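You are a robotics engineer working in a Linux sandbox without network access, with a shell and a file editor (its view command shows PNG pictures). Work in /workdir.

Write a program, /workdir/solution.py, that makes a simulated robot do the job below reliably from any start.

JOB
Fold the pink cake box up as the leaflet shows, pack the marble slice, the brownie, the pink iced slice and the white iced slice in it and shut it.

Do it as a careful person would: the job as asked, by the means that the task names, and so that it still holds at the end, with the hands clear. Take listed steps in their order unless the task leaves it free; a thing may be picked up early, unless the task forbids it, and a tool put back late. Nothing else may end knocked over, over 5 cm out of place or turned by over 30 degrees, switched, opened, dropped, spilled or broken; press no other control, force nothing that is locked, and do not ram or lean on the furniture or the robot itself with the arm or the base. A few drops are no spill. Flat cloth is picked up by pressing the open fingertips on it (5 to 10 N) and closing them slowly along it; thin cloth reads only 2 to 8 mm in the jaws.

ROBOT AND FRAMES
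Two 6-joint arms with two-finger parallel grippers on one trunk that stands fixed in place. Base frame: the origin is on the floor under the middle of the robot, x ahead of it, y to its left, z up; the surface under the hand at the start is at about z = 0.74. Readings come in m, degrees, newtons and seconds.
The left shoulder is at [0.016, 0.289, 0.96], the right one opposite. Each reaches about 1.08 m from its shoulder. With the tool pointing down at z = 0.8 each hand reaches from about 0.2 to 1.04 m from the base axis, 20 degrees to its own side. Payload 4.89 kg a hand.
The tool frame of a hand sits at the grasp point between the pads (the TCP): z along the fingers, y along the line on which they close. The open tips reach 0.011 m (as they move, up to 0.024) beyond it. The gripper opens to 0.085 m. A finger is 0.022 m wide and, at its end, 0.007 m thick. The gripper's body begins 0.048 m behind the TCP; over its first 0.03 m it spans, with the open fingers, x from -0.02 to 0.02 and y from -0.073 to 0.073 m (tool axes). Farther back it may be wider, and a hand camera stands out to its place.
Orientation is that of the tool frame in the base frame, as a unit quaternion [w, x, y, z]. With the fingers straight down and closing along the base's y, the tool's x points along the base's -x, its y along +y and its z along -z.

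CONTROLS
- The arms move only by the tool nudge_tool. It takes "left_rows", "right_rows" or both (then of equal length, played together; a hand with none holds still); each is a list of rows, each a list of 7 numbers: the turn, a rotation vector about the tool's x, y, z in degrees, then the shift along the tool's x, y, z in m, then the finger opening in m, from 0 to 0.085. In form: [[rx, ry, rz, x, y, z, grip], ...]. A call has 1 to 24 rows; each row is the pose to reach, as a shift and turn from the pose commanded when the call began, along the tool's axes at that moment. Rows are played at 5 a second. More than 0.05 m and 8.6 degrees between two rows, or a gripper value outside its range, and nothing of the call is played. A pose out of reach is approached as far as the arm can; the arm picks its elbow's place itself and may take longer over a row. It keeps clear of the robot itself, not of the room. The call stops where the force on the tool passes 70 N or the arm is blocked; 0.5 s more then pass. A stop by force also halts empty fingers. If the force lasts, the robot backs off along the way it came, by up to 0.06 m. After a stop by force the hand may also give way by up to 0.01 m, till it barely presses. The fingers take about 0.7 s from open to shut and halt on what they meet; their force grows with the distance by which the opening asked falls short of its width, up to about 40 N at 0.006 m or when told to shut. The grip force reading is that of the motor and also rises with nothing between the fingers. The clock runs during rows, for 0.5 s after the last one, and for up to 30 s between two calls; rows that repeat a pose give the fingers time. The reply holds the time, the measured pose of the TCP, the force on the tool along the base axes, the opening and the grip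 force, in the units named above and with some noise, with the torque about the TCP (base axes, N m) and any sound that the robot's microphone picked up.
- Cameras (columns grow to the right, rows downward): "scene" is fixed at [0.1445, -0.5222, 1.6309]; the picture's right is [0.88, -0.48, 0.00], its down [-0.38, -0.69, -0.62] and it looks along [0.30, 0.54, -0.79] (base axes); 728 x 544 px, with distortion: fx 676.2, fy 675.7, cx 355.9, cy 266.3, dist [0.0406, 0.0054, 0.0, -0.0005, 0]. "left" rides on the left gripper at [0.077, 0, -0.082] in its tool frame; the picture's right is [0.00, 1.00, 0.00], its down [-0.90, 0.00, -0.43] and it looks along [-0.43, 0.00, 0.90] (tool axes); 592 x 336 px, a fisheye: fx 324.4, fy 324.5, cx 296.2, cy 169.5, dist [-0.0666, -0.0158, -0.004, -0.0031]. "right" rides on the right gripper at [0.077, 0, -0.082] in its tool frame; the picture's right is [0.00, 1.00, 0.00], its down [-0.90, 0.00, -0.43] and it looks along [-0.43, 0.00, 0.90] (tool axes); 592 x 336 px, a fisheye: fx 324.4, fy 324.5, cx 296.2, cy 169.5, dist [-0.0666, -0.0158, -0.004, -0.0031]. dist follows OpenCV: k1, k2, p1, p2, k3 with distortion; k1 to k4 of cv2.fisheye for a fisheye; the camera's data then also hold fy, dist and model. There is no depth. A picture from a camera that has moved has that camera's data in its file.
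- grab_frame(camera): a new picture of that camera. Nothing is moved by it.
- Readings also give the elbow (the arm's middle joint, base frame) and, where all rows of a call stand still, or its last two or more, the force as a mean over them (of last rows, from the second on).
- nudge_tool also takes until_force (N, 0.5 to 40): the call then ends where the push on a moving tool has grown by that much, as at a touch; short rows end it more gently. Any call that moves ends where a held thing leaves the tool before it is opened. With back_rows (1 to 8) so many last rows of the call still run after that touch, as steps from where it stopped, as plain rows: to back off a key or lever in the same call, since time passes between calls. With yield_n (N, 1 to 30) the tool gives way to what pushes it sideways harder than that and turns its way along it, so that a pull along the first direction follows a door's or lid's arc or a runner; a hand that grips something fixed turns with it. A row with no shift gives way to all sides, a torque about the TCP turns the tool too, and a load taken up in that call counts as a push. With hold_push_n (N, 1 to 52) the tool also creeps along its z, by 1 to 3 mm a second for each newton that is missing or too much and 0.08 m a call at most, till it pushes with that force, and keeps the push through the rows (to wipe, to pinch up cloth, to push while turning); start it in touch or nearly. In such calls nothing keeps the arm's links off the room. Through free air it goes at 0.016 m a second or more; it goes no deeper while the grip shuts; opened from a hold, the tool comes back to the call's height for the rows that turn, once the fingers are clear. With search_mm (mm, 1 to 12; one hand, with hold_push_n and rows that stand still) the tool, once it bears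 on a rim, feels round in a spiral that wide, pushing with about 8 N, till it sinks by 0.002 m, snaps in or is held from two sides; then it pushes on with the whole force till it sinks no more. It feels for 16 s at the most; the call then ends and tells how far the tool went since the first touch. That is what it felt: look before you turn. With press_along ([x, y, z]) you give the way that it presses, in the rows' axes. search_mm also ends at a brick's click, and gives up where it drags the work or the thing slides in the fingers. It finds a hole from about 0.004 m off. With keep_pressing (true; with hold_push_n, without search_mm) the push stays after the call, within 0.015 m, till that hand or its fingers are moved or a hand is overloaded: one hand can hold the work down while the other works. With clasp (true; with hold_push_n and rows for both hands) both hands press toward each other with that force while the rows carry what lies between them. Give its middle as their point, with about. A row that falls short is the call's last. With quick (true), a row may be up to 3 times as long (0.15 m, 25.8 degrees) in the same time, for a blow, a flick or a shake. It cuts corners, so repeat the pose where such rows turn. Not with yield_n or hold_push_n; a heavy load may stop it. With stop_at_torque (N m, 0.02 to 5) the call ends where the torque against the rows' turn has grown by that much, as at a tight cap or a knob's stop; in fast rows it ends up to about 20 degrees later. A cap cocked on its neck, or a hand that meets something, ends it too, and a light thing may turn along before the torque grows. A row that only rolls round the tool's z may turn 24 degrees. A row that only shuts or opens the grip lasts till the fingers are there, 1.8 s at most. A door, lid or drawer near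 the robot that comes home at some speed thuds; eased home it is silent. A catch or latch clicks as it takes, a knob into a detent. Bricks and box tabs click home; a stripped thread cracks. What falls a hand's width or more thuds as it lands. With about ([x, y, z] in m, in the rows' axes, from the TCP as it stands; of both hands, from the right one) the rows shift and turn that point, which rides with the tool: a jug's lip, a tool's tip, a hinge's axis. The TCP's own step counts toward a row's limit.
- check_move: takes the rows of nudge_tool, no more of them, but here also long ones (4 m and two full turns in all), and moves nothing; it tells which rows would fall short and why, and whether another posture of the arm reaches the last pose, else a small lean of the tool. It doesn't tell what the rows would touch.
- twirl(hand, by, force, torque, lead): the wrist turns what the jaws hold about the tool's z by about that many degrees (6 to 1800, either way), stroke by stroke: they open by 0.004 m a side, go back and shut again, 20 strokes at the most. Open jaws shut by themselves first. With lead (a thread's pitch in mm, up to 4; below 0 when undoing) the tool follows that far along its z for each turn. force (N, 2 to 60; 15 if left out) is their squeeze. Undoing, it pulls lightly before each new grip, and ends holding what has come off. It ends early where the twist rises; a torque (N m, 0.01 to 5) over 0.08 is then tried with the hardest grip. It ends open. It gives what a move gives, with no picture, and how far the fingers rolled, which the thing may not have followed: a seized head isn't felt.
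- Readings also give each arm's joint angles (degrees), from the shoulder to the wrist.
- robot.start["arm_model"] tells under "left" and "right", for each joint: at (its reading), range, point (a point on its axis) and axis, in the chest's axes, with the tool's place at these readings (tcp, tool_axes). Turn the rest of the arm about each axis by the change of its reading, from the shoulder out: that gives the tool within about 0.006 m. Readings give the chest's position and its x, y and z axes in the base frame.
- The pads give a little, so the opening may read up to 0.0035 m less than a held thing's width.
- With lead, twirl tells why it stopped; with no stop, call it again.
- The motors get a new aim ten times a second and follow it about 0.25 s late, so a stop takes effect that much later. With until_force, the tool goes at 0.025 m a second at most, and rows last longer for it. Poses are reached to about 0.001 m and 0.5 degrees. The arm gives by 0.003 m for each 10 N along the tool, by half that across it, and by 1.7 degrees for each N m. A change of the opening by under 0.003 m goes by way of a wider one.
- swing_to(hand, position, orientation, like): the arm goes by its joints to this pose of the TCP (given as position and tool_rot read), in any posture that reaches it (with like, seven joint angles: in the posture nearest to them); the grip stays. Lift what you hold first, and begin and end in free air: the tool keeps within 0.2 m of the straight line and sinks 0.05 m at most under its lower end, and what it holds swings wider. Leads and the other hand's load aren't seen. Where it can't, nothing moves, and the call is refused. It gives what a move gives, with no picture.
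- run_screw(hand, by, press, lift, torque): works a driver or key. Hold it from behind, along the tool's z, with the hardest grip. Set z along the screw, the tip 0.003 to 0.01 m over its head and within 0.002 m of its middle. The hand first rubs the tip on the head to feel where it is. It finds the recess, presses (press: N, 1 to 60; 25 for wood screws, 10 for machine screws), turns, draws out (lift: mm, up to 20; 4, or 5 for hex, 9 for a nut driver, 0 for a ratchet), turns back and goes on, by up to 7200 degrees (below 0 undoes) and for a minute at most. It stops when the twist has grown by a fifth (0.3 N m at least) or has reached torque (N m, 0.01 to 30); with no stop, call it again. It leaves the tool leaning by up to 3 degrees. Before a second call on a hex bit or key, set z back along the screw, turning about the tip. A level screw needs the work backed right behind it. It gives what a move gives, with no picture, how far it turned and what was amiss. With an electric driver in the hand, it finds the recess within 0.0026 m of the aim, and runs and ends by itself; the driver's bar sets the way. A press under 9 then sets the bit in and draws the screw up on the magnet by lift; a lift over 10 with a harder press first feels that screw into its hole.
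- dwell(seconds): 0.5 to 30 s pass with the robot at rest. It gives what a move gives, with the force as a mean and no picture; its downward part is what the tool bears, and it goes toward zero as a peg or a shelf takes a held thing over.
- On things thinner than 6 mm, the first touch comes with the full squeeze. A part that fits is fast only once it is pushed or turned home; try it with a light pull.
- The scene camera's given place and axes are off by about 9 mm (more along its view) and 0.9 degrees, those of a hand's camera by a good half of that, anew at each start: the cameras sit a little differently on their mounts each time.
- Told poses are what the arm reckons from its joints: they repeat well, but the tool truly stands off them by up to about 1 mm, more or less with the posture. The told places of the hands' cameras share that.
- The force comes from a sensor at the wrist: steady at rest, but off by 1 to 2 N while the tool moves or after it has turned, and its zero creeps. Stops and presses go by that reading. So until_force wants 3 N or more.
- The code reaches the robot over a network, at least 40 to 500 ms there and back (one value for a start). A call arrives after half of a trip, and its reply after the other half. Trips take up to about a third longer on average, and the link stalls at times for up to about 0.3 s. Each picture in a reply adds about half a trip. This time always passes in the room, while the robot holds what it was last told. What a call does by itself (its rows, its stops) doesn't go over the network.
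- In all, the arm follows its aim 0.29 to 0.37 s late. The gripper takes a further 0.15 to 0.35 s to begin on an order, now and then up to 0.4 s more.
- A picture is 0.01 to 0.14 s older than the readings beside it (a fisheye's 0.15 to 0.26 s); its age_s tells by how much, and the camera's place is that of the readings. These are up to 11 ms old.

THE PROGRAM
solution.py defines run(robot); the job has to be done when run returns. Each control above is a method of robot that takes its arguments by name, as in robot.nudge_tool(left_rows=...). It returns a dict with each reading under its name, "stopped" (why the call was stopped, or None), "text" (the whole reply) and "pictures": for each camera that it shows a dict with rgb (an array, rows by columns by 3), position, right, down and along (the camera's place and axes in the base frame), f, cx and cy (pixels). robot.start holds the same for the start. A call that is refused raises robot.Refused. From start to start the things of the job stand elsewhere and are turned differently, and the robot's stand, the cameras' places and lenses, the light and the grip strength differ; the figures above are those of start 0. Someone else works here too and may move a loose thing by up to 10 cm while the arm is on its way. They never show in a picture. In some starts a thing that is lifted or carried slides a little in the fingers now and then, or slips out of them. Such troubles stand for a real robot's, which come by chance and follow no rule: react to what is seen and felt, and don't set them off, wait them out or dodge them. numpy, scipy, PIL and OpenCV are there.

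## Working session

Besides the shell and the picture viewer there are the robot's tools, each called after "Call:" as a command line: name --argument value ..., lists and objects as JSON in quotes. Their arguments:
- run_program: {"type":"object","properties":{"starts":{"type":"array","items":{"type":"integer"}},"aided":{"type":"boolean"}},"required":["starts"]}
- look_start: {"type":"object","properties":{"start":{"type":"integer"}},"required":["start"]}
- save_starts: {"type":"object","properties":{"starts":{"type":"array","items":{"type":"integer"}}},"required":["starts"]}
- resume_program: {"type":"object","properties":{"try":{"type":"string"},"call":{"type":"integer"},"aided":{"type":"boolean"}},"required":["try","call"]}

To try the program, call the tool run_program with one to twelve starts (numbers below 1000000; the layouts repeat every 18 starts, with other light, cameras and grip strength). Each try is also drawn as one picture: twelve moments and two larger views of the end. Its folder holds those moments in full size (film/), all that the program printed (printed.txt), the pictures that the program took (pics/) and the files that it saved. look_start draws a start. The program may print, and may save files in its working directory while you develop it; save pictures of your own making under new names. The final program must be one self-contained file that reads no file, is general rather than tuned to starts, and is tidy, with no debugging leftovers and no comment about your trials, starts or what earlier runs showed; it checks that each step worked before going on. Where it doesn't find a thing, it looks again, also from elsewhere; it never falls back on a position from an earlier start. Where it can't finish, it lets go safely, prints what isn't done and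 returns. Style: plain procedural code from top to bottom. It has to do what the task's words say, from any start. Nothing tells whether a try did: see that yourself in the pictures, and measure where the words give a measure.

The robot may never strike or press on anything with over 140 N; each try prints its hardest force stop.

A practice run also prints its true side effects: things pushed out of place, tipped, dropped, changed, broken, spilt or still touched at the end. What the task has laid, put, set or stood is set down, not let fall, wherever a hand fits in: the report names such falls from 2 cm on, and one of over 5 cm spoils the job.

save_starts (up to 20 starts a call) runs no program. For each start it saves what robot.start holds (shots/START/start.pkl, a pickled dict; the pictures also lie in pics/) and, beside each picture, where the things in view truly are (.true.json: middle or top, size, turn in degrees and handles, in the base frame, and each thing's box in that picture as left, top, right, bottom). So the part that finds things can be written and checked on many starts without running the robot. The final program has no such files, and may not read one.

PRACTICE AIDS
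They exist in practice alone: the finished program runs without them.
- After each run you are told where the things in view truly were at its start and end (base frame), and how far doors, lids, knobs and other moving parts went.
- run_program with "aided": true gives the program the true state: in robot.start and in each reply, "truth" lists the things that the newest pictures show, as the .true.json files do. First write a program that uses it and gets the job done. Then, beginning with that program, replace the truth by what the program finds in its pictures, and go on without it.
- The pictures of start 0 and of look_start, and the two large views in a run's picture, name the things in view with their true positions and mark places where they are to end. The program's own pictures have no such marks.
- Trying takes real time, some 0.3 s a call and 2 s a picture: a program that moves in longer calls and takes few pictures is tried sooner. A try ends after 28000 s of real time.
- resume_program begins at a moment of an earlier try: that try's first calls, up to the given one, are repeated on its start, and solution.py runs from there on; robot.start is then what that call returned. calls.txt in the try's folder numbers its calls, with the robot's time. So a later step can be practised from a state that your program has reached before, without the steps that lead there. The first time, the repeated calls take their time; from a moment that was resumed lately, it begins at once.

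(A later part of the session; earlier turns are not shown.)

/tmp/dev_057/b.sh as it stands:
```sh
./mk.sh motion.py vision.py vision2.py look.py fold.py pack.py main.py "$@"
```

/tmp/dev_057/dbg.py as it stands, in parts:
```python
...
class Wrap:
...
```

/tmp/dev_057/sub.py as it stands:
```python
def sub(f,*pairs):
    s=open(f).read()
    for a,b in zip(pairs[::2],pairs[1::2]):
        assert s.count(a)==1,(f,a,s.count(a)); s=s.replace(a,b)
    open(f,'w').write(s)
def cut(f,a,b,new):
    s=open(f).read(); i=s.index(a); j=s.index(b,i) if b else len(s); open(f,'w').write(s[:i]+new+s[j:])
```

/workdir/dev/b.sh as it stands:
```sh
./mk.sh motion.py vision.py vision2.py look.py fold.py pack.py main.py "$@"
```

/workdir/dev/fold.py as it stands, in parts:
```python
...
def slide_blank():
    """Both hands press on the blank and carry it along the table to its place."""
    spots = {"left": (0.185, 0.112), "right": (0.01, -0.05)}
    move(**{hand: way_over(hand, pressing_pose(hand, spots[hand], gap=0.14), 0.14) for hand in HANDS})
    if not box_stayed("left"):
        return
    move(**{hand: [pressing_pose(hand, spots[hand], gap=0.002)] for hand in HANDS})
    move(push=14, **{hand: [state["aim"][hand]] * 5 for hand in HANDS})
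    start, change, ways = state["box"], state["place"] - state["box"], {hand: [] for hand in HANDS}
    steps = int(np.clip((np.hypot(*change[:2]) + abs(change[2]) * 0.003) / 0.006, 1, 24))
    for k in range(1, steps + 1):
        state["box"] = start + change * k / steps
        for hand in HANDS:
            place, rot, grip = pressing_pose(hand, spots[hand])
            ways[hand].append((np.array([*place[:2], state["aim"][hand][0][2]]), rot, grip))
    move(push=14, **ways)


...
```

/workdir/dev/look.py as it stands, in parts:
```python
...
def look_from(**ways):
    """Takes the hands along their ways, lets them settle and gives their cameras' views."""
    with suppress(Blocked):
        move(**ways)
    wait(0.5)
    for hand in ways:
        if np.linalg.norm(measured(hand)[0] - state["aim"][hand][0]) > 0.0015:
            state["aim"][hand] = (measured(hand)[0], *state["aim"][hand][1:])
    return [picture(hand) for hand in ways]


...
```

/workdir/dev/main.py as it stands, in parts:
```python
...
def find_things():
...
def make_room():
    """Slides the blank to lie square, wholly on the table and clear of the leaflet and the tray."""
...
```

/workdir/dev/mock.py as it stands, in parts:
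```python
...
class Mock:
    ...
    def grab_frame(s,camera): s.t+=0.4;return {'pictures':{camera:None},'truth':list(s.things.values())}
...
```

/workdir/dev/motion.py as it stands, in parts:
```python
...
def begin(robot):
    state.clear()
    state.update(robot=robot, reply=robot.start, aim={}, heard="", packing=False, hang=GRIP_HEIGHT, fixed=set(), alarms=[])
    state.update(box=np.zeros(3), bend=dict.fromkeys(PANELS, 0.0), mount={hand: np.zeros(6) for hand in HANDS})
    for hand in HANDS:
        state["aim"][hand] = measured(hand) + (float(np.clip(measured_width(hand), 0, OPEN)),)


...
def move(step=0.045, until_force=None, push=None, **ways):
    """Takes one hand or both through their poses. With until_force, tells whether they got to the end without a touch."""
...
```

View /workdir/w/end_a.png

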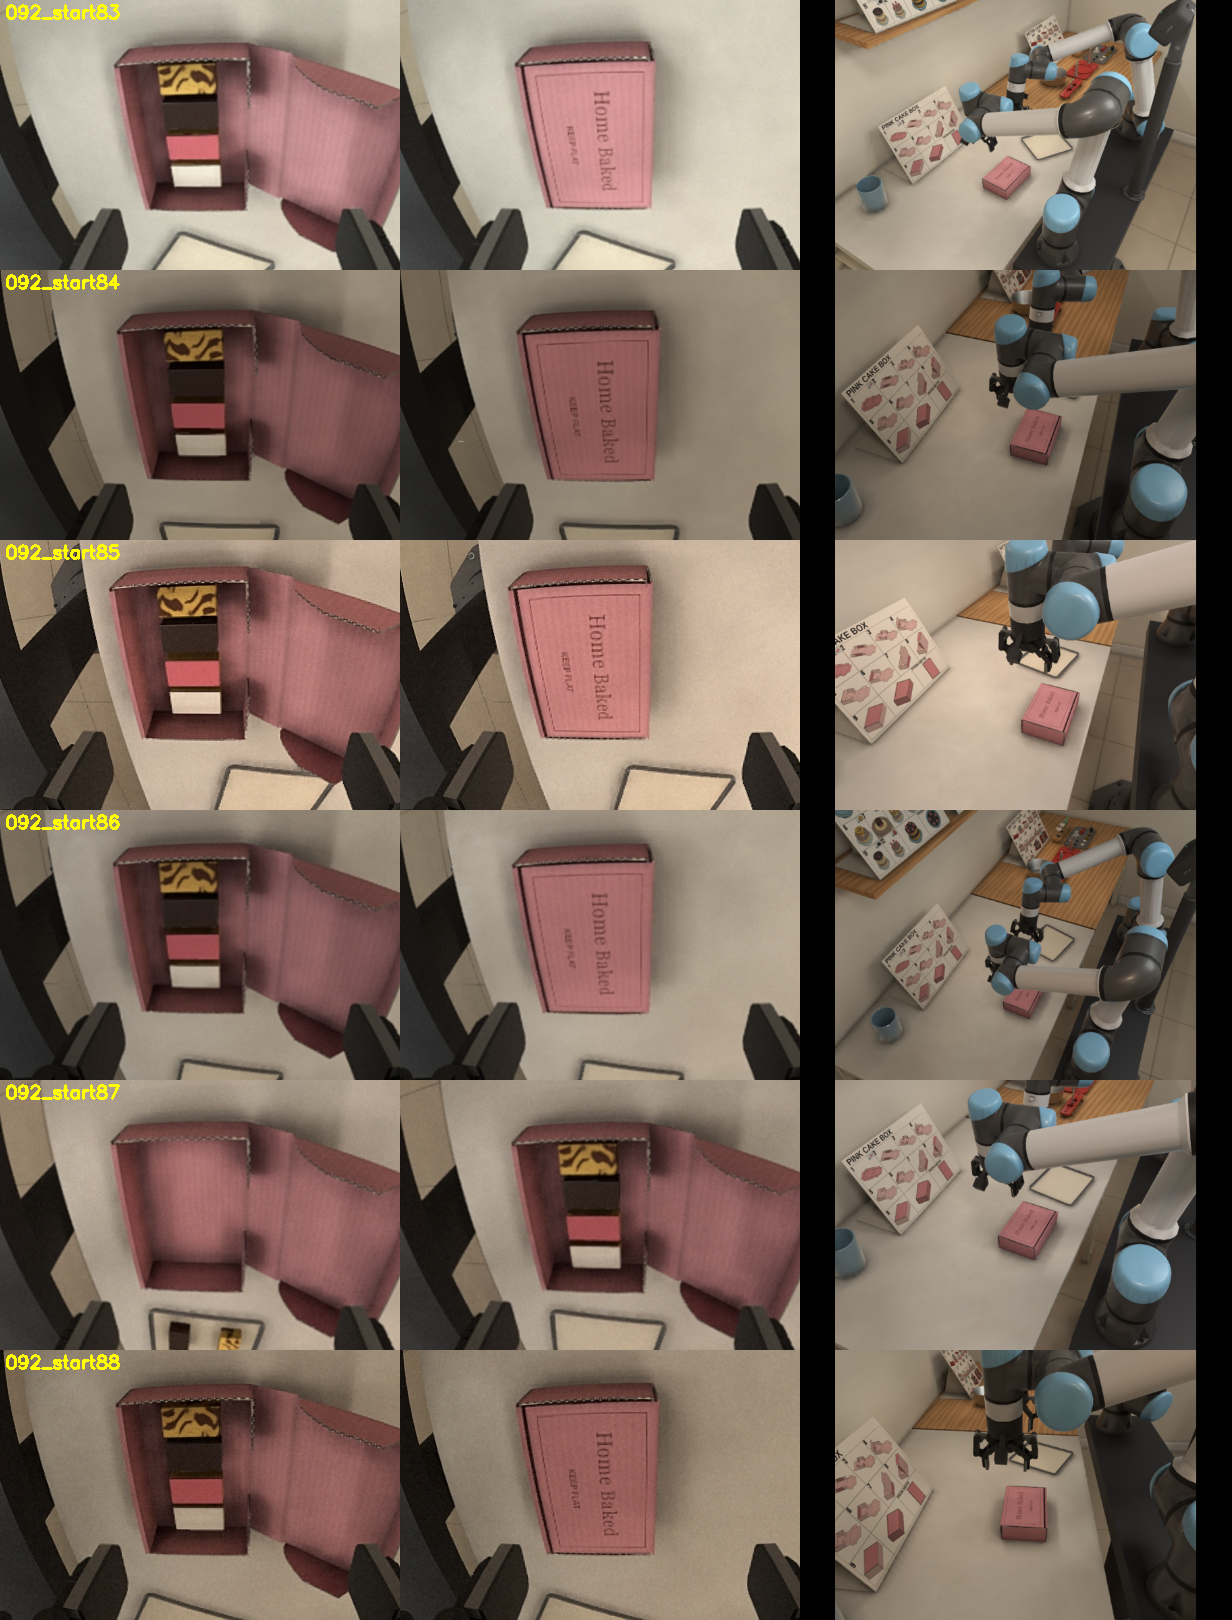

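View /workdir/w/end_b.png

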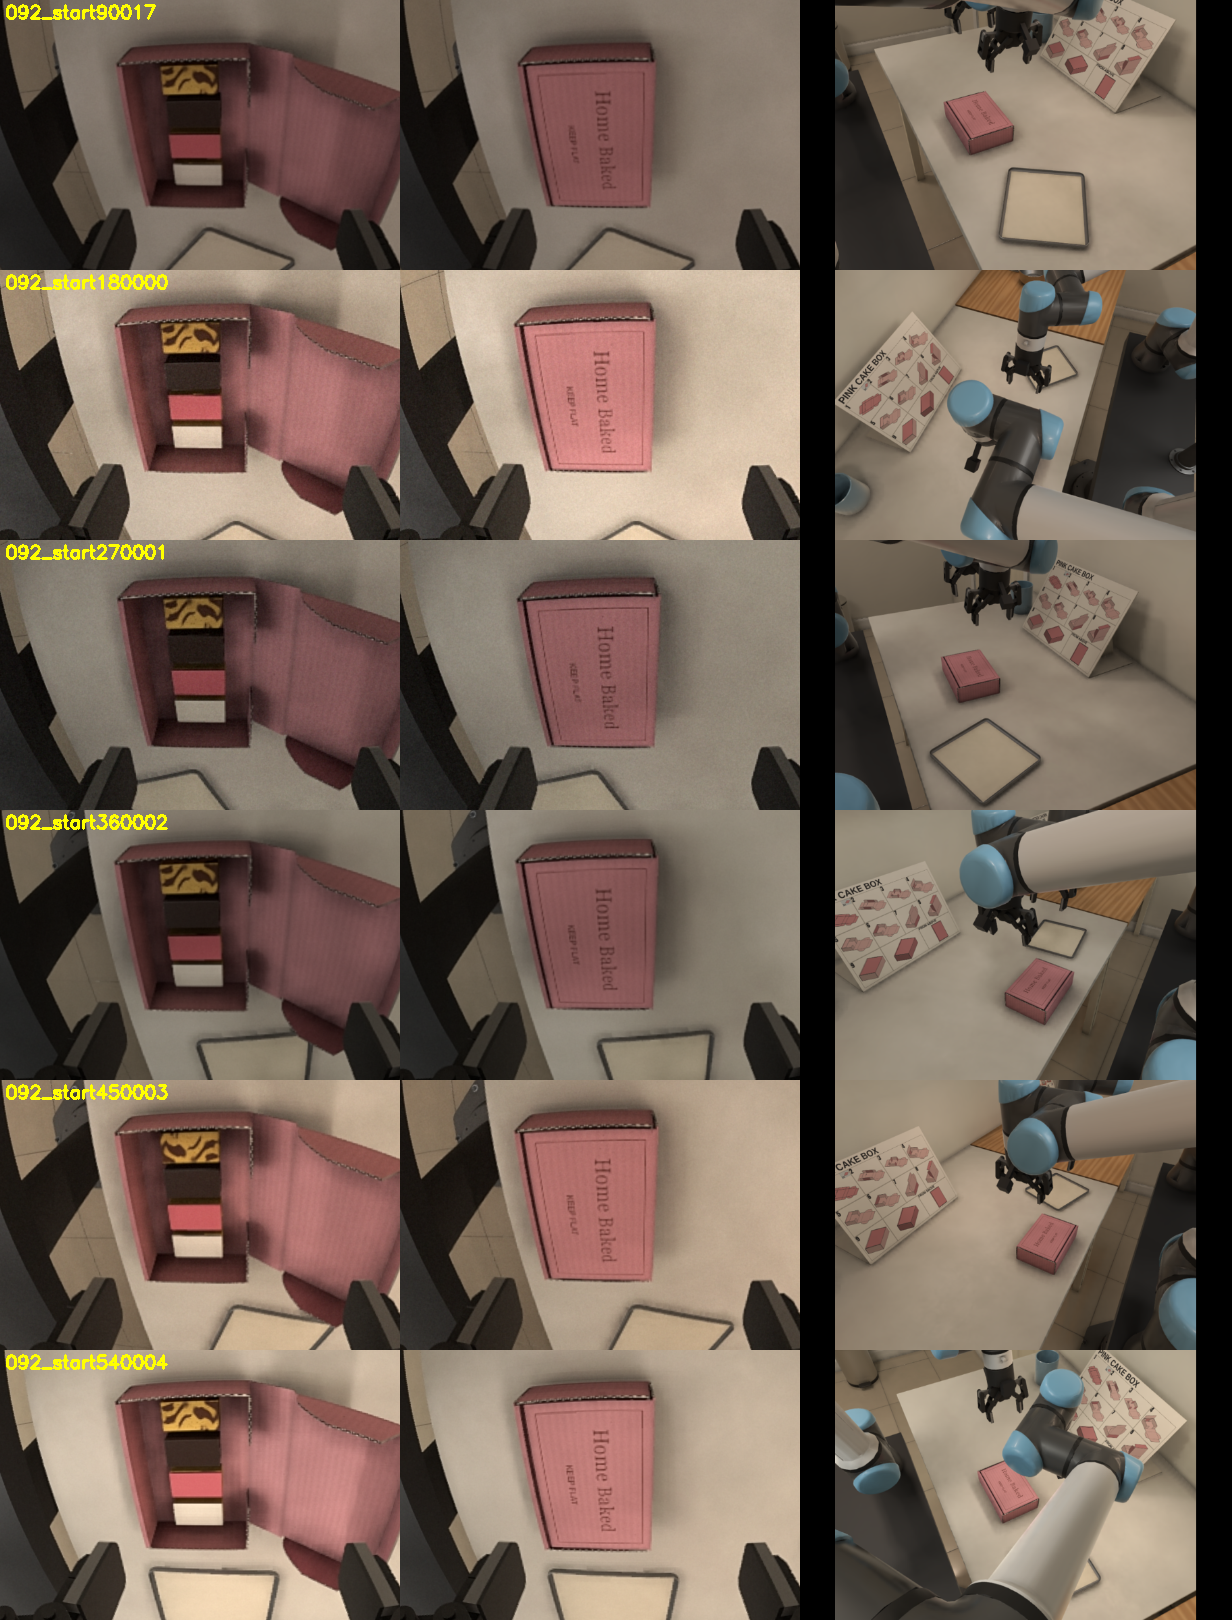

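```bash
cd /workdir/runs; python3 - <<'E'
import glob,difflib
def seq(r):
    L=[l.split() for l in open(r+'/calls.txt')]
    t=[float(l[1]) for l in L]
    return ''.join({'nudge_tool':'n','dwell':'d','grab_frame':'g'}.get(l[3],'?') for l in L),t
ref,tr=seq('091_start76')
print(ref)
for r in sorted(glob.glob('09[12]_start*')):
    s,t=seq(r)
    ops=[(o,a,ref[a:b],c,s[c:d]) for o,a,b,c,d in difflib.SequenceMatcher(None,ref,s,autojunk=False).get_opcodes() if o!='equal']
    print(r,len(s),' | '.join(f'{c}:-{x}+{y}' for o,a,x,c,y in ops))
E
```

```text
ndggndgndggndggndggndggndggndggngnnnndggngnnnndggngnngnnnnnnndnndggngnngnnnnnnndnndggngnngndnndnnndggngnngndnndnnndggngnngnnnnnnnnnnnnnnnnnnnnnnnnnnnnnnnnndggngnnnnnndnnnndggngnnndnnndggngnnndnnndggngnnnndnnnndggnndgnnnngnngnnnnndgnndgnnnngnngnnnnndgnndgnnnngnngnnnnndgnndgnnnngnngnnnnndgndggngnngnnnnnnnnnndnndgg
091_start71 311 27:-ndggngnnn+ | 142:-+nndggng
091_start72 312 27:-ndggngnnn+ | 142:-+nnndggng
091_start73 304 27:-ndggngnnn+
091_start74 311 27:-ndggngnnn+ | 142:-+nndggng
091_start75 320 151:-+nndggng
091_start76 313 
091_start77 302 27:-ndggngnnn+ | 113:-nn+
091_start78 312 122:-n+
091_start79 329 27:-ndggngnnn+ | 145:-+dggngnnn | 212:-+ndgnnnngnnngnnndg
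091_start80 306 27:-ndggngnnn+ | 145:-n+ | 203:-+ndg
091_start81 329 27:-ndggngnnn+ | 155:-+dggngnnnn | 212:-+nndgndgnnnnnnnnn
091_start82 331 27:-ndggngnnn+ | 145:-+dggngnnn | 235:-+dgndgnnnnnnnnnnndgn
092_start180000 311 27:-ndggngnnn+ | 142:-+nndggng
092_start270001 308 27:-ndggngnnn+ | 113:-nn+ | 244:-+dgndgn
092_start360002 312 27:-ndggngnnn+ | 142:-+nnndggng
092_start450003 320 151:-+nndggng
092_start540004 316 33:-+nnnn | 126:-n+
092_start83 305 27:-ndggngnnn+ | 144:-nn+ | 202:-+ndg
092_start84 321 151:-+nnndggng
092_start85 314 27:-ndggngnnn+ | 144:-+dggngnn | 253:-+dgn
092_start86 311 27:-ndggngnnn+ | 142:-+nndggng
092_start87 311 27:-ndggngnnn+ | 142:-+nndggng
092_start88 346 27:-+ndggngnnn | 163:-n+ | 225:-+dgn | 247:-+dgn | 255:-+ngnnnndgndgndgnnnng
092_start90017 322 164:-+dggngnnnn
```

```bash
cd /workdir/runs; sed -n 24,48p 092_start540004/calls.txt | tr '\n' ';'; echo; sed -n 24,44p 091_start76/calls.txt | tr '\n' ';'; echo; ls 092_start540004/pics | grep png | head -30 | tr '\n' ' '; echo; cat ../dev/dbg.py; cat ../dev/mont.py
```

```text
24 33.3 s nudge_tool;25 34.5 s dwell;26 34.7 s grab_frame;27 34.9 s grab_frame;28 43.6 s nudge_tool;29 44.8 s dwell;30 44.9 s grab_frame;31 45.1 s grab_frame;32 48.1 s nudge_tool;33 48.2 s grab_frame;34 50.1 s nudge_tool;35 51.9 s nudge_tool;36 56.6 s nudge_tool;37 58.7 s nudge_tool;38 60.1 s nudge_tool;39 62.5 s nudge_tool;40 63.8 s nudge_tool;41 65.5 s nudge_tool;42 66.7 s dwell;43 66.9 s grab_frame;44 67.1 s grab_frame;45 69.4 s nudge_tool;46 69.5 s grab_frame;47 71.3 s nudge_tool;48 73.1 s nudge_tool;
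24 36.9 s nudge_tool;25 38.2 s dwell;26 38.5 s grab_frame;27 38.9 s grab_frame;28 46.5 s nudge_tool;29 47.8 s dwell;30 48.1 s grab_frame;31 48.5 s grab_frame;32 51.2 s nudge_tool;33 51.5 s grab_frame;34 53.5 s nudge_tool;35 55.5 s nudge_tool;36 60.6 s nudge_tool;37 63.5 s nudge_tool;38 64.8 s dwell;39 65.1 s grab_frame;40 65.5 s grab_frame;41 68.2 s nudge_tool;42 68.4 s grab_frame;43 70.4 s nudge_tool;44 72.4 s nudge_tool;
000_left.png 000_right.png 000_scene.png 003_left.png 004_right.png 008_right.png 012_left.png 013_right.png 017_left.png 018_right.png 021_left.png 022_right.png 026_left.png 027_right.png 031_left.png 032_right.png 036_left.png 037_right.png 039_left.png 052_left.png 053_right.png 056_left.png 063_left.png 064_right.png 067_left.png 070_left.png 086_left.png 087_right.png 090_right.png 094_right.png 


import sys, pickle
MOCK = False
TR, CALLS, LOG = {}, [0], []
def ab(n):
    n = n.replace('pink cake box ', '').replace('lid wing', 'wing').replace('lid flap', 'flap')
    return ''.join(w[0] for w in n.split()) if ' ' in n else n
def log(*a):
    if not MOCK:
        with open('log.txt', 'a') as f: f.write(' '.join(str(x) for x in a).replace(', ', ',') + '\n')
def where():
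    f, names = sys._getframe(2), []
    while f:
        if f.f_code.co_name not in ('go', 'move', 'g', 'wait', 'run', 'real_run', 'press', 'picture', '<listcomp>', 'look_from', 'fold', 'attempt', 'fold_box', 'pack_box', 'wrapped') and f.f_globals is globals(): names.append(f.f_code.co_name)
        f = f.f_back
    return '/'.join(names[::-1][-2:])
LAST = {}
def truth_line(r, all_=False):
    s = ''
    for t in sorted(r.get('truth') or [], key=lambda t: t['name']):
        TR[t['name']] = t; n = t['name']
        if 'now' in t: v = '%.0f' % (t['now'] + 0.01)
        elif 'centre' in t and 'leaflet' not in n and 'crock' not in n:
            v = '%s/%.0f/t%.0f' % (np.round(in_box(np.array(t['centre'])) * 1000).astype(int).tolist(), (t['yaw'] + 180 - state['box'][2]) % 180 - 90, t['tilt'])
        else: continue
        key = v if 'now' in t else (tuple(t['centre']), t['yaw'], t['tilt'])
        if LAST.get(n, '0') != key: s += ' %s=%s' % ('box' if n == 'pink cake box' else ab(n), v)
        LAST[n] = key
    return s
class Wrap:
    def __init__(s, robot): s.robot = robot
    def __getattr__(s, k):
        f = getattr(s.robot, k)
        if k not in ('nudge_tool', 'dwell', 'grab_frame'): return f
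        def g(**a):
            CALLS[0] += 1; w = where()
            if MOCK: s.robot.tag = w
            r = f(**a)
            if MOCK: return r
            t = '%d %s' % (CALLS[0], w)
            if k == 'grab_frame': t += ' pic ' + a['camera']
            else:
                t += ' t%.0f%s' % (r['clock'], ' STOP(%s)' % r['stopped'][11:90].replace('(right hand)','').replace('(left hand)','')[:50] if r['stopped'] else '')
                for h in HANDS:
                    F = box_axes().T @ np.array(r[h + '_ft_force'])
                    if h + '_rows' in a:
                        q = r[h + '_tool_rot']; R = Rotation.from_quat([*q[1:], q[0]]).as_matrix(); gw = r[h + '_gripper_width']
                        t += ' %s%s g%.1f' % (h[0].upper(), np.round(in_box(np.array(r[h + '_position']) + R[:, 2] * tip_reach(min(gw, 0.085))) * 1000, 1).tolist(), gw * 1000)
                        if r[h + '_grip_force'] > 3 and gw > 0.002: t += '/%.0fN' % r[h + '_grip_force']
                    if np.abs(F).max() > 2.5: t += ' F%s%s' % (h[0], np.round(F).astype(int).tolist())
                if r['right_grip_force'] > 3 and r['right_gripper_width'] > 0.03:
                    q = r['right_tool_rot']; R = Rotation.from_quat([*q[1:], q[0]]).as_matrix()
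                    for T in r.get('truth') or []:
                        d = R.T @ (np.array(T.get('centre', [9, 9, 9])) - r['right_position'])
                        if T['name'] in SLICES and np.linalg.norm(d) < 0.04: t += ' HELD%s' % np.round(d * 1000).astype(int).tolist()
                t += ''.join(' <%s>' % l[:70] for l in r['text'].split('\n') if l and not l.startswith(('clock', 'left', 'right', 'chest', 'truth', 'stops so far', 'stopped')) and 'as was asked' not in l)
            log(t + ' |' + truth_line(r))
            return r
        return g
def traced(name, after):
    f = globals()[name]
    def wrapped(*a, **k):
        r = f(*a, **k); after(r, *a, **k); return r
    globals()[name] = wrapped
def after_match(r, views, unsure=(), turns=None):
    unsure = unsure or ()
    T = {ab(n): t['now'] for n, t in TR.items() if 'now' in t}
    e = np.round(in_box(np.array(TR['pink cake box']['centre']))[:2] * 1000, 1).tolist() if 'pink cake box' in TR else ''
    log('   MATCH', len(views), r, FITS[-2:], np.round(state['box'], 4).tolist(), 'true at', e, ' '.join('%s=%.0f(%s)' % (ab(n), a, '%.0f' % T[ab(n)] if ab(n) in T else '?') for n, a in state['bend'].items() if abs(a) > 1 or n in unsure) if len(views) > 1 else '')
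def after_slice(r, view, name, near, reach):
    T = TR.get(name)
    log('   SLICE', name, reach, None if r is None else np.round(r, 3).tolist(), 'err', np.round(np.r_[(r[:2] - T['centre'][:2]) * 1000, (r[2] - T['yaw']) % 180 - 90], 1).tolist() if T and r is not None else '')
def after_inspect(r, *a):
    if not MOCK:
        pickle.dump({k: v for k, v in state.items() if k not in ('robot', 'reply')}, open('state_%03d.pkl' % CALLS[0], 'wb')); log('   SAVED', CALLS[0])
FITS = []
traced('fit_box', lambda r, *a: FITS.append(r)); traced('match_box', after_match); traced('find_slice', after_slice); traced('inspect', after_inspect)
real_run = run
def run(robot):
    real_run(Wrap(robot))
import sys,cv2,numpy as np
run=sys.argv[1]; ims=[]
for n in sys.argv[2:]:
    im=cv2.imread(f'/workdir/runs/{run}/pics/{n}.png'); im=cv2.resize(im,(592,336)); cv2.putText(im,n,(5,20),0,0.7,(0,255,255),2); ims.append(im)
while len(ims)%3: ims.append(np.zeros_like(ims[0]))
cv2.imwrite('/workdir/w/m.png',np.vstack([np.hstack(ims[i:i+3]) for i in range(0,len(ims),3)]))
```

```bash
cd /workdir; cat > solution.py <<'E'
def run(robot):
    print(robot.start["text"])
    for camera in ("scene", "left", "right"):
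        robot.grab_frame(camera=camera)
E
```

```text
(no output)
```

Call:
resume_program --try "092_start540004" --call 36

```text
start 540004: the program ran to its end; ended at 57 s after 3 calls; force stops 1, the hardest at 70 N; side effects: slice box is still touched; slice box lid is still touched; picture: runs/093_start540004/film.png
truly, at the start (base frame, m): pink cake box middle [0.373, 0.196, 0.741], turned -64.0 degrees; marble slice middle [0.384, -0.076, 0.755], turned -91.0 degrees; pink cake box inside top [0.374, 0.196, 0.742], turned -64.0 degrees; brownie middle [0.383, -0.16, 0.755], turned -91.0 degrees; pink iced slice middle [0.483, -0.162, 0.755], turned -91.0 degrees; white iced slice middle [0.484, -0.078, 0.755], turned -91.0 degrees; cake finger tray middle [0.433, -0.119, 0.745], turned -91.0 degrees; pink cake box lid middle [0.533, 0.273, 0.741], turned to 0.0 degrees (shut 90.0, open 0.0); pink cake box back wall middle [0.454, 0.235, 0.741], turned to -0.0 degrees (shut 90.0, open 0.0); pink cake box right lid wing middle [0.585, 0.174, 0.741], turned to 0.0 degrees (shut 90.0, open 0.0); pink cake box right back ear middle [0.507, 0.125, 0.741], turned to 0.0 degrees (shut 90.0, open 0.0); pink cake box lid flap middle [0.607, 0.31, 0.741], turned to -0.0 degrees (shut 90.0, open 0.0); pink cake box left lid wing middle [0.487, 0.376, 0.741], turned to 0.0 degrees (shut 90.0, open 0.0); pink cake box left back ear middle [0.4, 0.344, 0.741], turned to 0.0 degrees (shut 90.0, open 0.0); pink cake box right side middle [0.426, 0.086, 0.741], turned to -0.0 degrees (shut 90.0, open 0.0); pink cake box left side middle [0.319, 0.305, 0.741], turned to -0.0 degrees (shut 90.0, open 0.0)
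truly, at the end (base frame, m): pink cake box middle [0.409, 0.179, 0.741], turned -80.0 degrees; pink cake box inside top [0.41, 0.179, 0.742], turned -80.0 degrees; brownie middle [0.383, -0.16, 0.755], turned -91.0 degrees; pink iced slice middle [0.483, -0.162, 0.755], turned -91.0 degrees; white iced slice middle [0.484, -0.078, 0.755], turned -91.0 degrees; pink cake box left lid wing middle [0.569, 0.32, 0.741], turned to 0.3 degrees (shut 90.0, open 0.0); pink cake box right side middle [0.43, 0.059, 0.741], turned to 0.4 degrees (shut 90.0, open 0.0); pink cake box lid middle [0.584, 0.209, 0.741], turned to -0.0 degrees (shut 90.0, open 0.0); pink cake box back wall middle [0.499, 0.195, 0.741], turned to 0.0 degrees (shut 90.0, open 0.0); pink cake box lid flap middle [0.666, 0.223, 0.741], turned to 0.2 degrees (shut 90.0, open 0.0); pink cake box right back ear middle [0.518, 0.075, 0.741], turned to 0.3 degrees (shut 90.0, open 0.0); pink cake box front wall middle [0.32, 0.164, 0.741], turned to 0.0 degrees (shut 90.0, open 0.0); pink cake box left back ear middle [0.477, 0.314, 0.741], turned to 0.2 degrees (shut 90.0, open 0.0); pink cake box right front ear middle [0.34, 0.044, 0.741], turned to 0.0 degrees (shut 90.0, open 0.0); pink cake box wall top middle [0.292, 0.159, 0.741], turned to 0.0 degrees (shut 90.0, open 0.0); pink cake box inner wall middle [0.264, 0.154, 0.741], turned to 0.0 degrees (shut 90.0, open 0.0)
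truly, parts that move: pink cake box lid turns from 90 (shut) to 0 (open) degrees: 0 at the start, 0 to 0 on the way, -0 at the end; pink cake box back wall turns from 90 (shut) to 0 (open) degrees: -0 at the start, -0 to -0 on the way, 0 at the end; pink cake box right lid wing turns from 90 (shut) to 0 (open) degrees: 0 at the start, 0 to 0 on the way, 0 at the end; pink cake box right back ear turns from 90 (shut) to 0 (open) degrees: 0 at the start, 0 to 0.3 on the way, 0.3 at the end; pink cake box lid flap turns from 90 (shut) to 0 (open) degrees: -0 at the start, -0 to 0.2 on the way, 0.2 at the end; pink cake box left lid wing turns from 90 (shut) to 0 (open) degrees: 0 at the start, 0 to 0.3 on the way, 0.3 at the end; pink cake box left back ear turns from 90 (shut) to 0 (open) degrees: 0 at the start, 0 to 0.2 on the way, 0.2 at the end; pink cake box right side turns from 90 (shut) to 0 (open) degrees: -0 at the start, -0 to 0.4 on the way, 0.4 at the end
clock: 56.6
left_position: [0.5929, 0.2942, 0.7653]
left_tool_rot: [0.0, 0.688, 0.725, 0.0]
left_ft_force: [-1.0, -4.4, 3.3]
left_torque: [0.53, -0.31, 0.02]
left_gripper_width: 0.0
left_grip_force: 28.9
left_joint angles: [-0.9, 29.4, 0.0, 116.1, 145.5, 90.0, -87.9]
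left_elbow: [0.2689, 0.4158, 1.3302]
right_position: [0.426, 0.1246, 0.7659]
right_tool_rot: [-0.001, 0.725, -0.688, 0.0]
right_ft_force: [-0.8, -0.1, 2.5]
right_torque: [-0.05, 0.1, 0.19]
right_gripper_width: 0.0
right_grip_force: 29.1
right_joint angles: [44.3, 39.3, 0.0, 96.6, 136.0, 90.0, -48.7]
right_elbow: [0.2479, -0.2269, 1.289]
left joints allow a turn about the tool's z of: [80.0, -260.0]
right joints allow a turn about the tool's z of: [220.0, -120.0]
chest position: [0.0001, -0.0, 0.96]
chest axes: [[1.0, -0.0001, -0.0001], [0.0001, 1.0, 0.0002], [0.0001, -0.0002, 1.0]]
stops so far: 1, the hardest at 70 N
stopped in row 21 (right hand): the force on the tool passed its limit at 70 N (the readings are from after the stop); the commanded pose is now the measured one
```

```bash
cd /workdir/dev; grep -n "push=14" *.py | grep -v "^_" | head; cp fold.py /tmp/fold_v82.py; python3 - <<'E'
from sub import sub
sub('fold.py','    move(push=14, **ways)\n','    move(**ways)\n')
E
cat > _x.py <<'E'

def run(robot):
    begin(Wrap(robot))
    try:
        find_things(); make_room()
    except Trouble as trouble:
        print(trouble)
E
./b.sh dbg.py _x.py
```

```text
fold.py:40:    move(push=14, **{hand: [state["aim"][hand]] * 5 for hand in HANDS})
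fold.py:48:    move(push=14, **ways)
fold1.py:87:    move(push=14, **{hand: [state["aim"][hand]] * 5 for hand in HANDS})
fold1.py:96:    move(push=14, **ways)
```

Call:
run_program --starts '[540004,88,80]' --aided true

```text
start 540004: the program ran to its end; ended at 71 s after 49 calls; force stops 0; side effects: none; picture: runs/094_start540004/film.png
truly, at the start (base frame, m): pink cake box middle [0.373, 0.196, 0.741], turned -64.0 degrees; marble slice middle [0.384, -0.076, 0.755], turned -91.0 degrees; pink cake box inside top [0.374, 0.196, 0.742], turned -64.0 degrees; brownie middle [0.383, -0.16, 0.755], turned -91.0 degrees; pink iced slice middle [0.483, -0.162, 0.755], turned -91.0 degrees; white iced slice middle [0.484, -0.078, 0.755], turned -91.0 degrees; cake finger tray middle [0.433, -0.119, 0.745], turned -91.0 degrees; pink cake box lid middle [0.533, 0.273, 0.741], turned to 0.0 degrees (shut 90.0, open 0.0); pink cake box back wall middle [0.454, 0.235, 0.741], turned to -0.0 degrees (shut 90.0, open 0.0); pink cake box right lid wing middle [0.585, 0.174, 0.741], turned to 0.0 degrees (shut 90.0, open 0.0); pink cake box right back ear middle [0.507, 0.125, 0.741], turned to 0.0 degrees (shut 90.0, open 0.0); pink cake box lid flap middle [0.607, 0.31, 0.741], turned to -0.0 degrees (shut 90.0, open 0.0); pink cake box left lid wing middle [0.487, 0.376, 0.741], turned to 0.0 degrees (shut 90.0, open 0.0); pink cake box left back ear middle [0.4, 0.344, 0.741], turned to 0.0 degrees (shut 90.0, open 0.0); pink cake box right side middle [0.426, 0.086, 0.741], turned to -0.0 degrees (shut 90.0, open 0.0); pink cake box left side middle [0.319, 0.305, 0.741], turned to -0.0 degrees (shut 90.0, open 0.0)
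truly, at the end (base frame, m): pink cake box middle [0.419, 0.172, 0.741], turned -89.0 degrees; marble slice middle [0.384, -0.076, 0.755], turned -91.0 degrees; pink cake box inside top [0.42, 0.172, 0.742], turned -89.0 degrees; brownie middle [0.383, -0.16, 0.755], turned -91.0 degrees; pink iced slice middle [0.483, -0.162, 0.755], turned -91.0 degrees; white iced slice middle [0.484, -0.078, 0.755], turned -91.0 degrees; pink cake box left back ear middle [0.506, 0.296, 0.741], turned to 0.2 degrees (shut 90.0, open 0.0); pink cake box right back ear middle [0.512, 0.053, 0.741], turned to 0.2 degrees (shut 90.0, open 0.0); pink cake box right side middle [0.422, 0.05, 0.741], turned to 0.1 degrees (shut 90.0, open 0.0); pink cake box left side middle [0.416, 0.294, 0.741], turned to 0.3 degrees (shut 90.0, open 0.0); pink cake box back wall middle [0.509, 0.175, 0.741], turned to 0.0 degrees (shut 90.0, open 0.0); pink cake box left lid wing middle [0.597, 0.289, 0.741], turned to 0.0 degrees (shut 90.0, open 0.0); pink cake box right lid wing middle [0.603, 0.065, 0.741], turned to 0.2 degrees (shut 90.0, open 0.0); pink cake box right front ear middle [0.331, 0.048, 0.741], turned to 0.0 degrees (shut 90.0, open 0.0); pink cake box left front ear middle [0.324, 0.292, 0.741], turned to 0.0 degrees (shut 90.0, open 0.0); pink cake box lid middle [0.596, 0.177, 0.741], turned to -0.0 degrees (shut 90.0, open 0.0)
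truly, parts that move: pink cake box lid turns from 90 (shut) to 0 (open) degrees: 0 at the start, 0 to 0 on the way, -0 at the end; pink cake box back wall turns from 90 (shut) to 0 (open) degrees: -0 at the start, -0 to -0 on the way, 0 at the end; pink cake box right lid wing turns from 90 (shut) to 0 (open) degrees: 0 at the start, 0 to 0.2 on the way, 0.2 at the end; pink cake box right back ear turns from 90 (shut) to 0 (open) degrees: 0 at the start, 0 to 0.2 on the way, 0.2 at the end; pink cake box lid flap turns from 90 (shut) to 0 (open) degrees: -0 at the start, -0 to 0.2 on the way, 0.2 at the end; pink cake box left lid wing turns from 90 (shut) to 0 (open) degrees: 0 at the start, 0 to 0.1 on the way, 0 at the end; pink cake box left back ear turns from 90 (shut) to 0 (open) degrees: 0 at the start, 0 to 0.2 on the way, 0.2 at the end; pink cake box right side turns from 90 (shut) to 0 (open) degrees: -0 at the start, -0 to 0.1 on the way, 0.1 at the end

start 88: the program ran to its end; ended at 67 s after 49 calls; force stops 0; side effects: none; picture: runs/094_start88/film.png
truly, at the start (base frame, m): pink cake box middle [0.357, 0.141, 0.741], turned -58.0 degrees; marble slice middle [0.343, -0.175, 0.755], turned -115.0 degrees; pink cake box inside top [0.358, 0.142, 0.742], turned -58.0 degrees; brownie middle [0.307, -0.251, 0.755], turned -115.0 degrees; pink iced slice middle [0.397, -0.294, 0.755], turned -115.0 degrees; white iced slice middle [0.433, -0.218, 0.755], turned -115.0 degrees; box leaflet middle [0.851, 0.223, 0.873], turned -92.0 degrees; pink cake box right lid wing middle [0.57, 0.141, 0.741], turned to 0.0 degrees (shut 90.0, open 0.0); pink cake box lid flap middle [0.579, 0.278, 0.741], turned to -0.0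 degrees (shut 90.0, open 0.0); pink cake box right back ear middle [0.497, 0.085, 0.741], turned to 0.0 degrees (shut 90.0, open 0.0); pink cake box lid middle [0.508, 0.234, 0.741], turned to -0.0 degrees (shut 90.0, open 0.0); pink cake box back wall middle [0.434, 0.189, 0.741], turned to -0.0 degrees (shut 90.0, open 0.0); cake finger tray middle [0.37, -0.234, 0.745], turned -115.0 degrees; pink cake box right side middle [0.42, 0.037, 0.741], turned to -0.0 degrees (shut 90.0, open 0.0); pink cake box left lid wing middle [0.452, 0.332, 0.741], turned to 0.0 degrees (shut 90.0, open 0.0); pink cake box left back ear middle [0.369, 0.292, 0.741], turned to 0.0 degrees (shut 90.0, open 0.0)
truly, at the end (base frame, m): pink cake box middle [0.415, 0.14, 0.741], turned -87.0 degrees; marble slice middle [0.343, -0.175, 0.755], turned -115.0 degrees; pink cake box inside top [0.416, 0.14, 0.742], turned -87.0 degrees; brownie middle [0.307, -0.251, 0.755], turned -115.0 degrees; pink iced slice middle [0.397, -0.294, 0.755], turned -115.0 degrees; white iced slice middle [0.433, -0.218, 0.755], turned -115.0 degrees; pink cake box right back ear middle [0.511, 0.024, 0.741], turned to 0.3 degrees (shut 90.0, open 0.0); pink cake box right side middle [0.422, 0.018, 0.741], turned to 0.2 degrees (shut 90.0, open 0.0); pink cake box left back ear middle [0.498, 0.267, 0.741], turned to 0.2 degrees (shut 90.0, open 0.0); pink cake box left side middle [0.408, 0.262, 0.741], turned to 0.3 degrees (shut 90.0, open 0.0); pink cake box back wall middle [0.506, 0.145, 0.741], turned to 0.0 degrees (shut 90.0, open 0.0); pink cake box left lid wing middle [0.59, 0.262, 0.741], turned to 0.0 degrees (shut 90.0, open 0.0); pink cake box right lid wing middle [0.602, 0.038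, 0.741], turned to 0.3 degrees (shut 90.0, open 0.0); pink cake box right front ear middle [0.33, 0.014, 0.741], turned to 0.0 degrees (shut 90.0, open 0.0); pink cake box left front ear middle [0.317, 0.257, 0.741], turned to 0.0 degrees (shut 90.0, open 0.0); pink cake box lid middle [0.592, 0.15, 0.741], turned to -0.0 degrees (shut 90.0, open 0.0)
truly, parts that move: pink cake box right lid wing turns from 90 (shut) to 0 (open) degrees: 0 at the start, 0 to 0.3 on the way, 0.3 at the end; pink cake box lid flap turns from 90 (shut) to 0 (open) degrees: -0 at the start, -0 to 0.2 on the way, 0.2 at the end; pink cake box right back ear turns from 90 (shut) to 0 (open) degrees: 0 at the start, 0 to 0.3 on the way, 0.3 at the end; pink cake box lid turns from 90 (shut) to 0 (open) degrees: -0 at the start, -0.1 to -0 on the way, -0 at the end; pink cake box back wall turns from 90 (shut) to 0 (open) degrees: -0 at the start, -0 to 0.1 on the way, 0 at the end; pink cake box right side turns from 90 (shut) to 0 (open) degrees: -0 at the start, -0 to 0.2 on the way, 0.2 at the end; pink cake box left lid wing turns from 90 (shut) to 0 (open) degrees: 0 at the start, 0 to 0.2 on the way, 0 at the end; pink cake box left back ear turns from 90 (shut) to 0 (open) degrees: 0 at the start, 0 to 0.2 on the way, 0.2 at the end

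start 80: the program ran to its end; ended at 74 s after 40 calls; force stops 0; side effects: none; picture: runs/094_start80/film.png
truly, at the start (base frame, m): pink cake box middle [0.362, 0.046, 0.741], turned -112.0 degrees; marble slice middle [0.393, -0.334, 0.756], turned 13.0 degrees; pink cake box inside top [0.363, 0.046, 0.742], turned -112.0 degrees; brownie middle [0.475, -0.316, 0.756], turned 13.0 degrees; pink iced slice middle [0.453, -0.218, 0.757], turned 13.0 degrees; white iced slice middle [0.371, -0.237, 0.757], turned 13.0 degrees; cake finger tray middle [0.423, -0.276, 0.746], turned 13.0 degrees; pink cake box left lid wing middle [0.571, 0.083, 0.741], turned to 0.0 degrees (shut 90.0, open 0.0); pink cake box lid middle [0.527, -0.02, 0.741], turned to 0.0 degrees (shut 90.0, open 0.0); pink cake box lid flap middle [0.604, -0.051, 0.741], turned to 0.0 degrees (shut 90.0, open 0.0); pink cake box back wall middle [0.446, 0.012, 0.741], turned to -0.0 degrees (shut 90.0, open 0.0); pink cake box left back ear middle [0.49, 0.126, 0.741], turned to 0.0 degrees (shut 90.0, open 0.0); pink cake box right lid wing middle [0.488, -0.125, 0.741], turned to -0.2 degrees (shut 90.0, open 0.0); pink cake box right back ear middle [0.4, -0.1, 0.741], turned to 0.0 degrees (shut 90.0, open 0.0); pink cake box left side middle [0.407, 0.159, 0.741], turned to 0.0 degrees (shut 90.0, open 0.0); box leaflet middle [0.867, 0.113, 0.873], turned -91.0 degrees
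truly, at the end (base frame, m): pink cake box middle [0.432, 0.134, 0.741], turned -93.0 degrees; marble slice middle [0.393, -0.334, 0.755], turned 13.0 degrees; pink cake box inside top [0.433, 0.133, 0.742], turned -93.0 degrees; brownie middle [0.475, -0.316, 0.755], turned 13.0 degrees; pink iced slice middle [0.453, -0.218, 0.755], turned 13.0 degrees; white iced slice middle [0.371, -0.237, 0.755], turned 13.0 degrees; pink cake box left back ear middle [0.528, 0.251, 0.741], turned to 0.2 degrees (shut 90.0, open 0.0); pink cake box left side middle [0.438, 0.255, 0.741], turned to 0.3 degrees (shut 90.0, open 0.0); pink cake box right back ear middle [0.516, 0.008, 0.741], turned to 0.2 degrees (shut 90.0, open 0.0); pink cake box right side middle [0.426, 0.012, 0.741], turned to 0.2 degrees (shut 90.0, open 0.0); pink cake box back wall middle [0.522, 0.129, 0.741], turned to 0.0 degrees (shut 90.0, open 0.0); pink cake box right lid wing middle [0.607, 0.013, 0.741], turned to 0.2 degrees (shut 90.0, open 0.0); pink cake box left lid wing middle [0.618, 0.237, 0.741], turned to -0.0 degrees (shut 90.0, open 0.0); pink cake box left front ear middle [0.346, 0.259, 0.741], turned to 0.0 degrees (shut 90.0, open 0.0); pink cake box right front ear middle [0.335, 0.016, 0.741], turned to -0.0 degrees (shut 90.0, open 0.0); pink cake box lid middle [0.609, 0.125, 0.741], turned to -0.0 degrees (shut 90.0, open 0.0)
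truly, parts that move: pink cake box left lid wing turns from 90 (shut) to 0 (open) degrees: 0 at the start, -0.1 to 0 on the way, -0 at the end; pink cake box lid turns from 90 (shut) to 0 (open) degrees: 0 at the start, 0 to 0 on the way, -0 at the end; pink cake box lid flap turns from 90 (shut) to 0 (open) degrees: 0 at the start, 0 to 0.1 on the way, 0.1 at the end; pink cake box back wall turns from 90 (shut) to 0 (open) degrees: -0 at the start, -0 to 0.1 on the way, 0 at the end; pink cake box left back ear turns from 90 (shut) to 0 (open) degrees: 0 at the start, 0 to 0.2 on the way, 0.2 at the end; pink cake box right lid wing turns from 90 (shut) to 0 (open) degrees: -0.2 at the start, -0.2 to 0.2 on the way, 0.2 at the end; pink cake box right back ear turns from 90 (shut) to 0 (open) degrees: 0 at the start, 0 to 0.2 on the way, 0.2 at the end; pink cake box left side turns from 90 (shut) to 0 (open) degrees: 0 at the start, 0 to 0.3 on the way, 0.3 at the end
```

```bash
cd /workdir/runs; for r in 094_start*; do echo $r; grep -A60 "^3[3-9] " $r/log.txt | grep -E "slide_blank t|MATCH 2" | cut -c1-190 | sed 's/ |.*box=/ box=/; s/g0.0 //g' ; done
```

```text
094_start540004
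34 bring_to_place/slide_blank t47 L[184.8,111.6,3.5] Fl[-3,-2,1] R[9.9,-50.0,2.7] |
35 bring_to_place/slide_blank t49 L[184.4,111.5,1.4] Fl[-5,-1,12] R[10.1,-50.0,1.5] Fr[-3,-2,14] |
36 bring_to_place/slide_blank t54 L[183.9,113.4,1.1] Fl[-8,2,16] R[10.2,-48.6,1.7] Fr[-2,1,14] box=[-4,6,1]/7/t0
   MATCH 2 True [521,521] [0.4159,0.1761,6.7106] true at [-0.7,1.0] 
41 bring_to_place/slide_blank t61 L[185.3,111.7,142.0] Fl[-2,-4,1] R[10.2,-50.2,141.3] |
43 bring_to_place/slide_blank t63 L[185.4,111.7,4.4] Fl[-3,-3,1] R[10.1,-49.8,4.2] |
44 bring_to_place/slide_blank t65 L[185.2,112.0,1.2] Fl[-5,-3,14] R[10.2,-49.8,1.6] Fr[-3,-3,14] |
45 bring_to_place/slide_blank t67 L[184.7,113.0,1.0] Fl[-6,2,13] R[11.0,-49.2,1.8] Fr[1,1,13] box=[0,1,1]/2/t0
   MATCH 2 True [552,552] [0.4194,0.1714,1.6034] true at [-0.4,0.6] 
094_start80
34 bring_to_place/slide_blank t60 L[185.9,111.9,3.2] R[10.0,-50.0,4.4] |
35 bring_to_place/slide_blank t62 L[186.1,112.1,1.9] Fl[-1,1,12] R[9.8,-49.8,0.7] Fr[-2,-2,13] |
36 bring_to_place/slide_blank t68 L[184.1,110.4,1.7] Fl[-3,-8,12] R[9.4,-51.0,0.5] Fr[-3,-1,15] box=[-3,-6,1]/-3/t0 lw=-0 pis=
   MATCH 2 True [526,526] [0.4326,0.1334,-2.8278] true at [-0.7,0.5] 
094_start88
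34 bring_to_place/slide_blank t44 L[184.6,112.3,3.5] Fl[0,2,3] R[9.5,-50.2,3.2] Fr[3,2,-7] |
35 bring_to_place/slide_blank t46 L[184.5,112.3,1.6] Fl[-1,4,13] R[9.7,-50.3,1.0] Fr[-2,-1,13] |
36 bring_to_place/slide_blank t51 L[183.5,114.2,1.4] Fl[-7,8,18] R[10.0,-49.6,0.8] Fr[-2,1,12] box=[-9,0,1]/10/t0 lid=-0
   MATCH 2 True [530,530] [0.4079,0.1396,9.8794] true at [0.2,0.4] 
41 bring_to_place/slide_blank t58 L[185.0,112.7,140.6] Fl[-1,3,4] R[10.2,-49.9,141.1] Fr[2,2,-6] |
43 bring_to_place/slide_blank t60 L[184.9,112.1,3.2] Fl[-2,3,3] R[10.3,-49.7,3.1] Fr[2,2,-5] |
44 bring_to_place/slide_blank t61 L[184.8,112.0,1.5] Fl[-4,5,14] R[10.0,-50.3,0.8] Fr[-2,-2,13] |
45 bring_to_place/slide_blank t63 L[183.7,115.3,1.4] Fl[-7,10,17] R[11.3,-48.9,0.8] Fr[3,1,12] box=[-2,1,1]/3/t0
   MATCH 2 True [555,555] [0.415,0.1398,3.1964] true at [-0.0,0.2] 
```

```bash
cd /workdir/dev; ./b.sh; mkdir -p old/v83; cp *.py ../solution.py old/v83/; diff old/v82/solution.py ../solution.py; cat > rp.py <<'E'
import sys,glob,os,cv2,numpy as np
rows=[]
for a in sys.argv[1:]:
    run,lo,hi=a.split(':'); lo,hi=int(lo),int(hi)
    G=[int(l.split()[0]) for l in open(f'/workdir/runs/{run}/calls.txt') if 'grab_frame' in l]
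    F=sorted([f for f in glob.glob(f'/workdir/runs/{run}/pics/*.png') if '/000_' not in f],key=lambda f:int(os.path.basename(f).split('_')[0]))
    print(run,len(G),len(F))
    ims=[]
    for g,f in zip(G,F):
        if lo<=g<=hi and 'right' in f:
            im=cv2.resize(cv2.imread(f),(296,168)); cv2.putText(im,f'{run[9:]} c{g}',(3,14),0,0.5,(0,255,255),1); ims.append(im)
    ims=(ims+[np.zeros((168,296,3),np.uint8)]*5)[:5]; rows.append(np.hstack(ims))
cv2.imwrite('/workdir/w/m.png',np.vstack(rows))
E
python3 rp.py 091_start79:210:250 091_start81:210:250 091_start82:230:275 092_start88:250:295
```

```text
667c667
<     move(push=14, **ways)
---
>     move(**ways)
091_start79 79 79
091_start81 77 77
091_start82 78 78
092_start88 85 85
```

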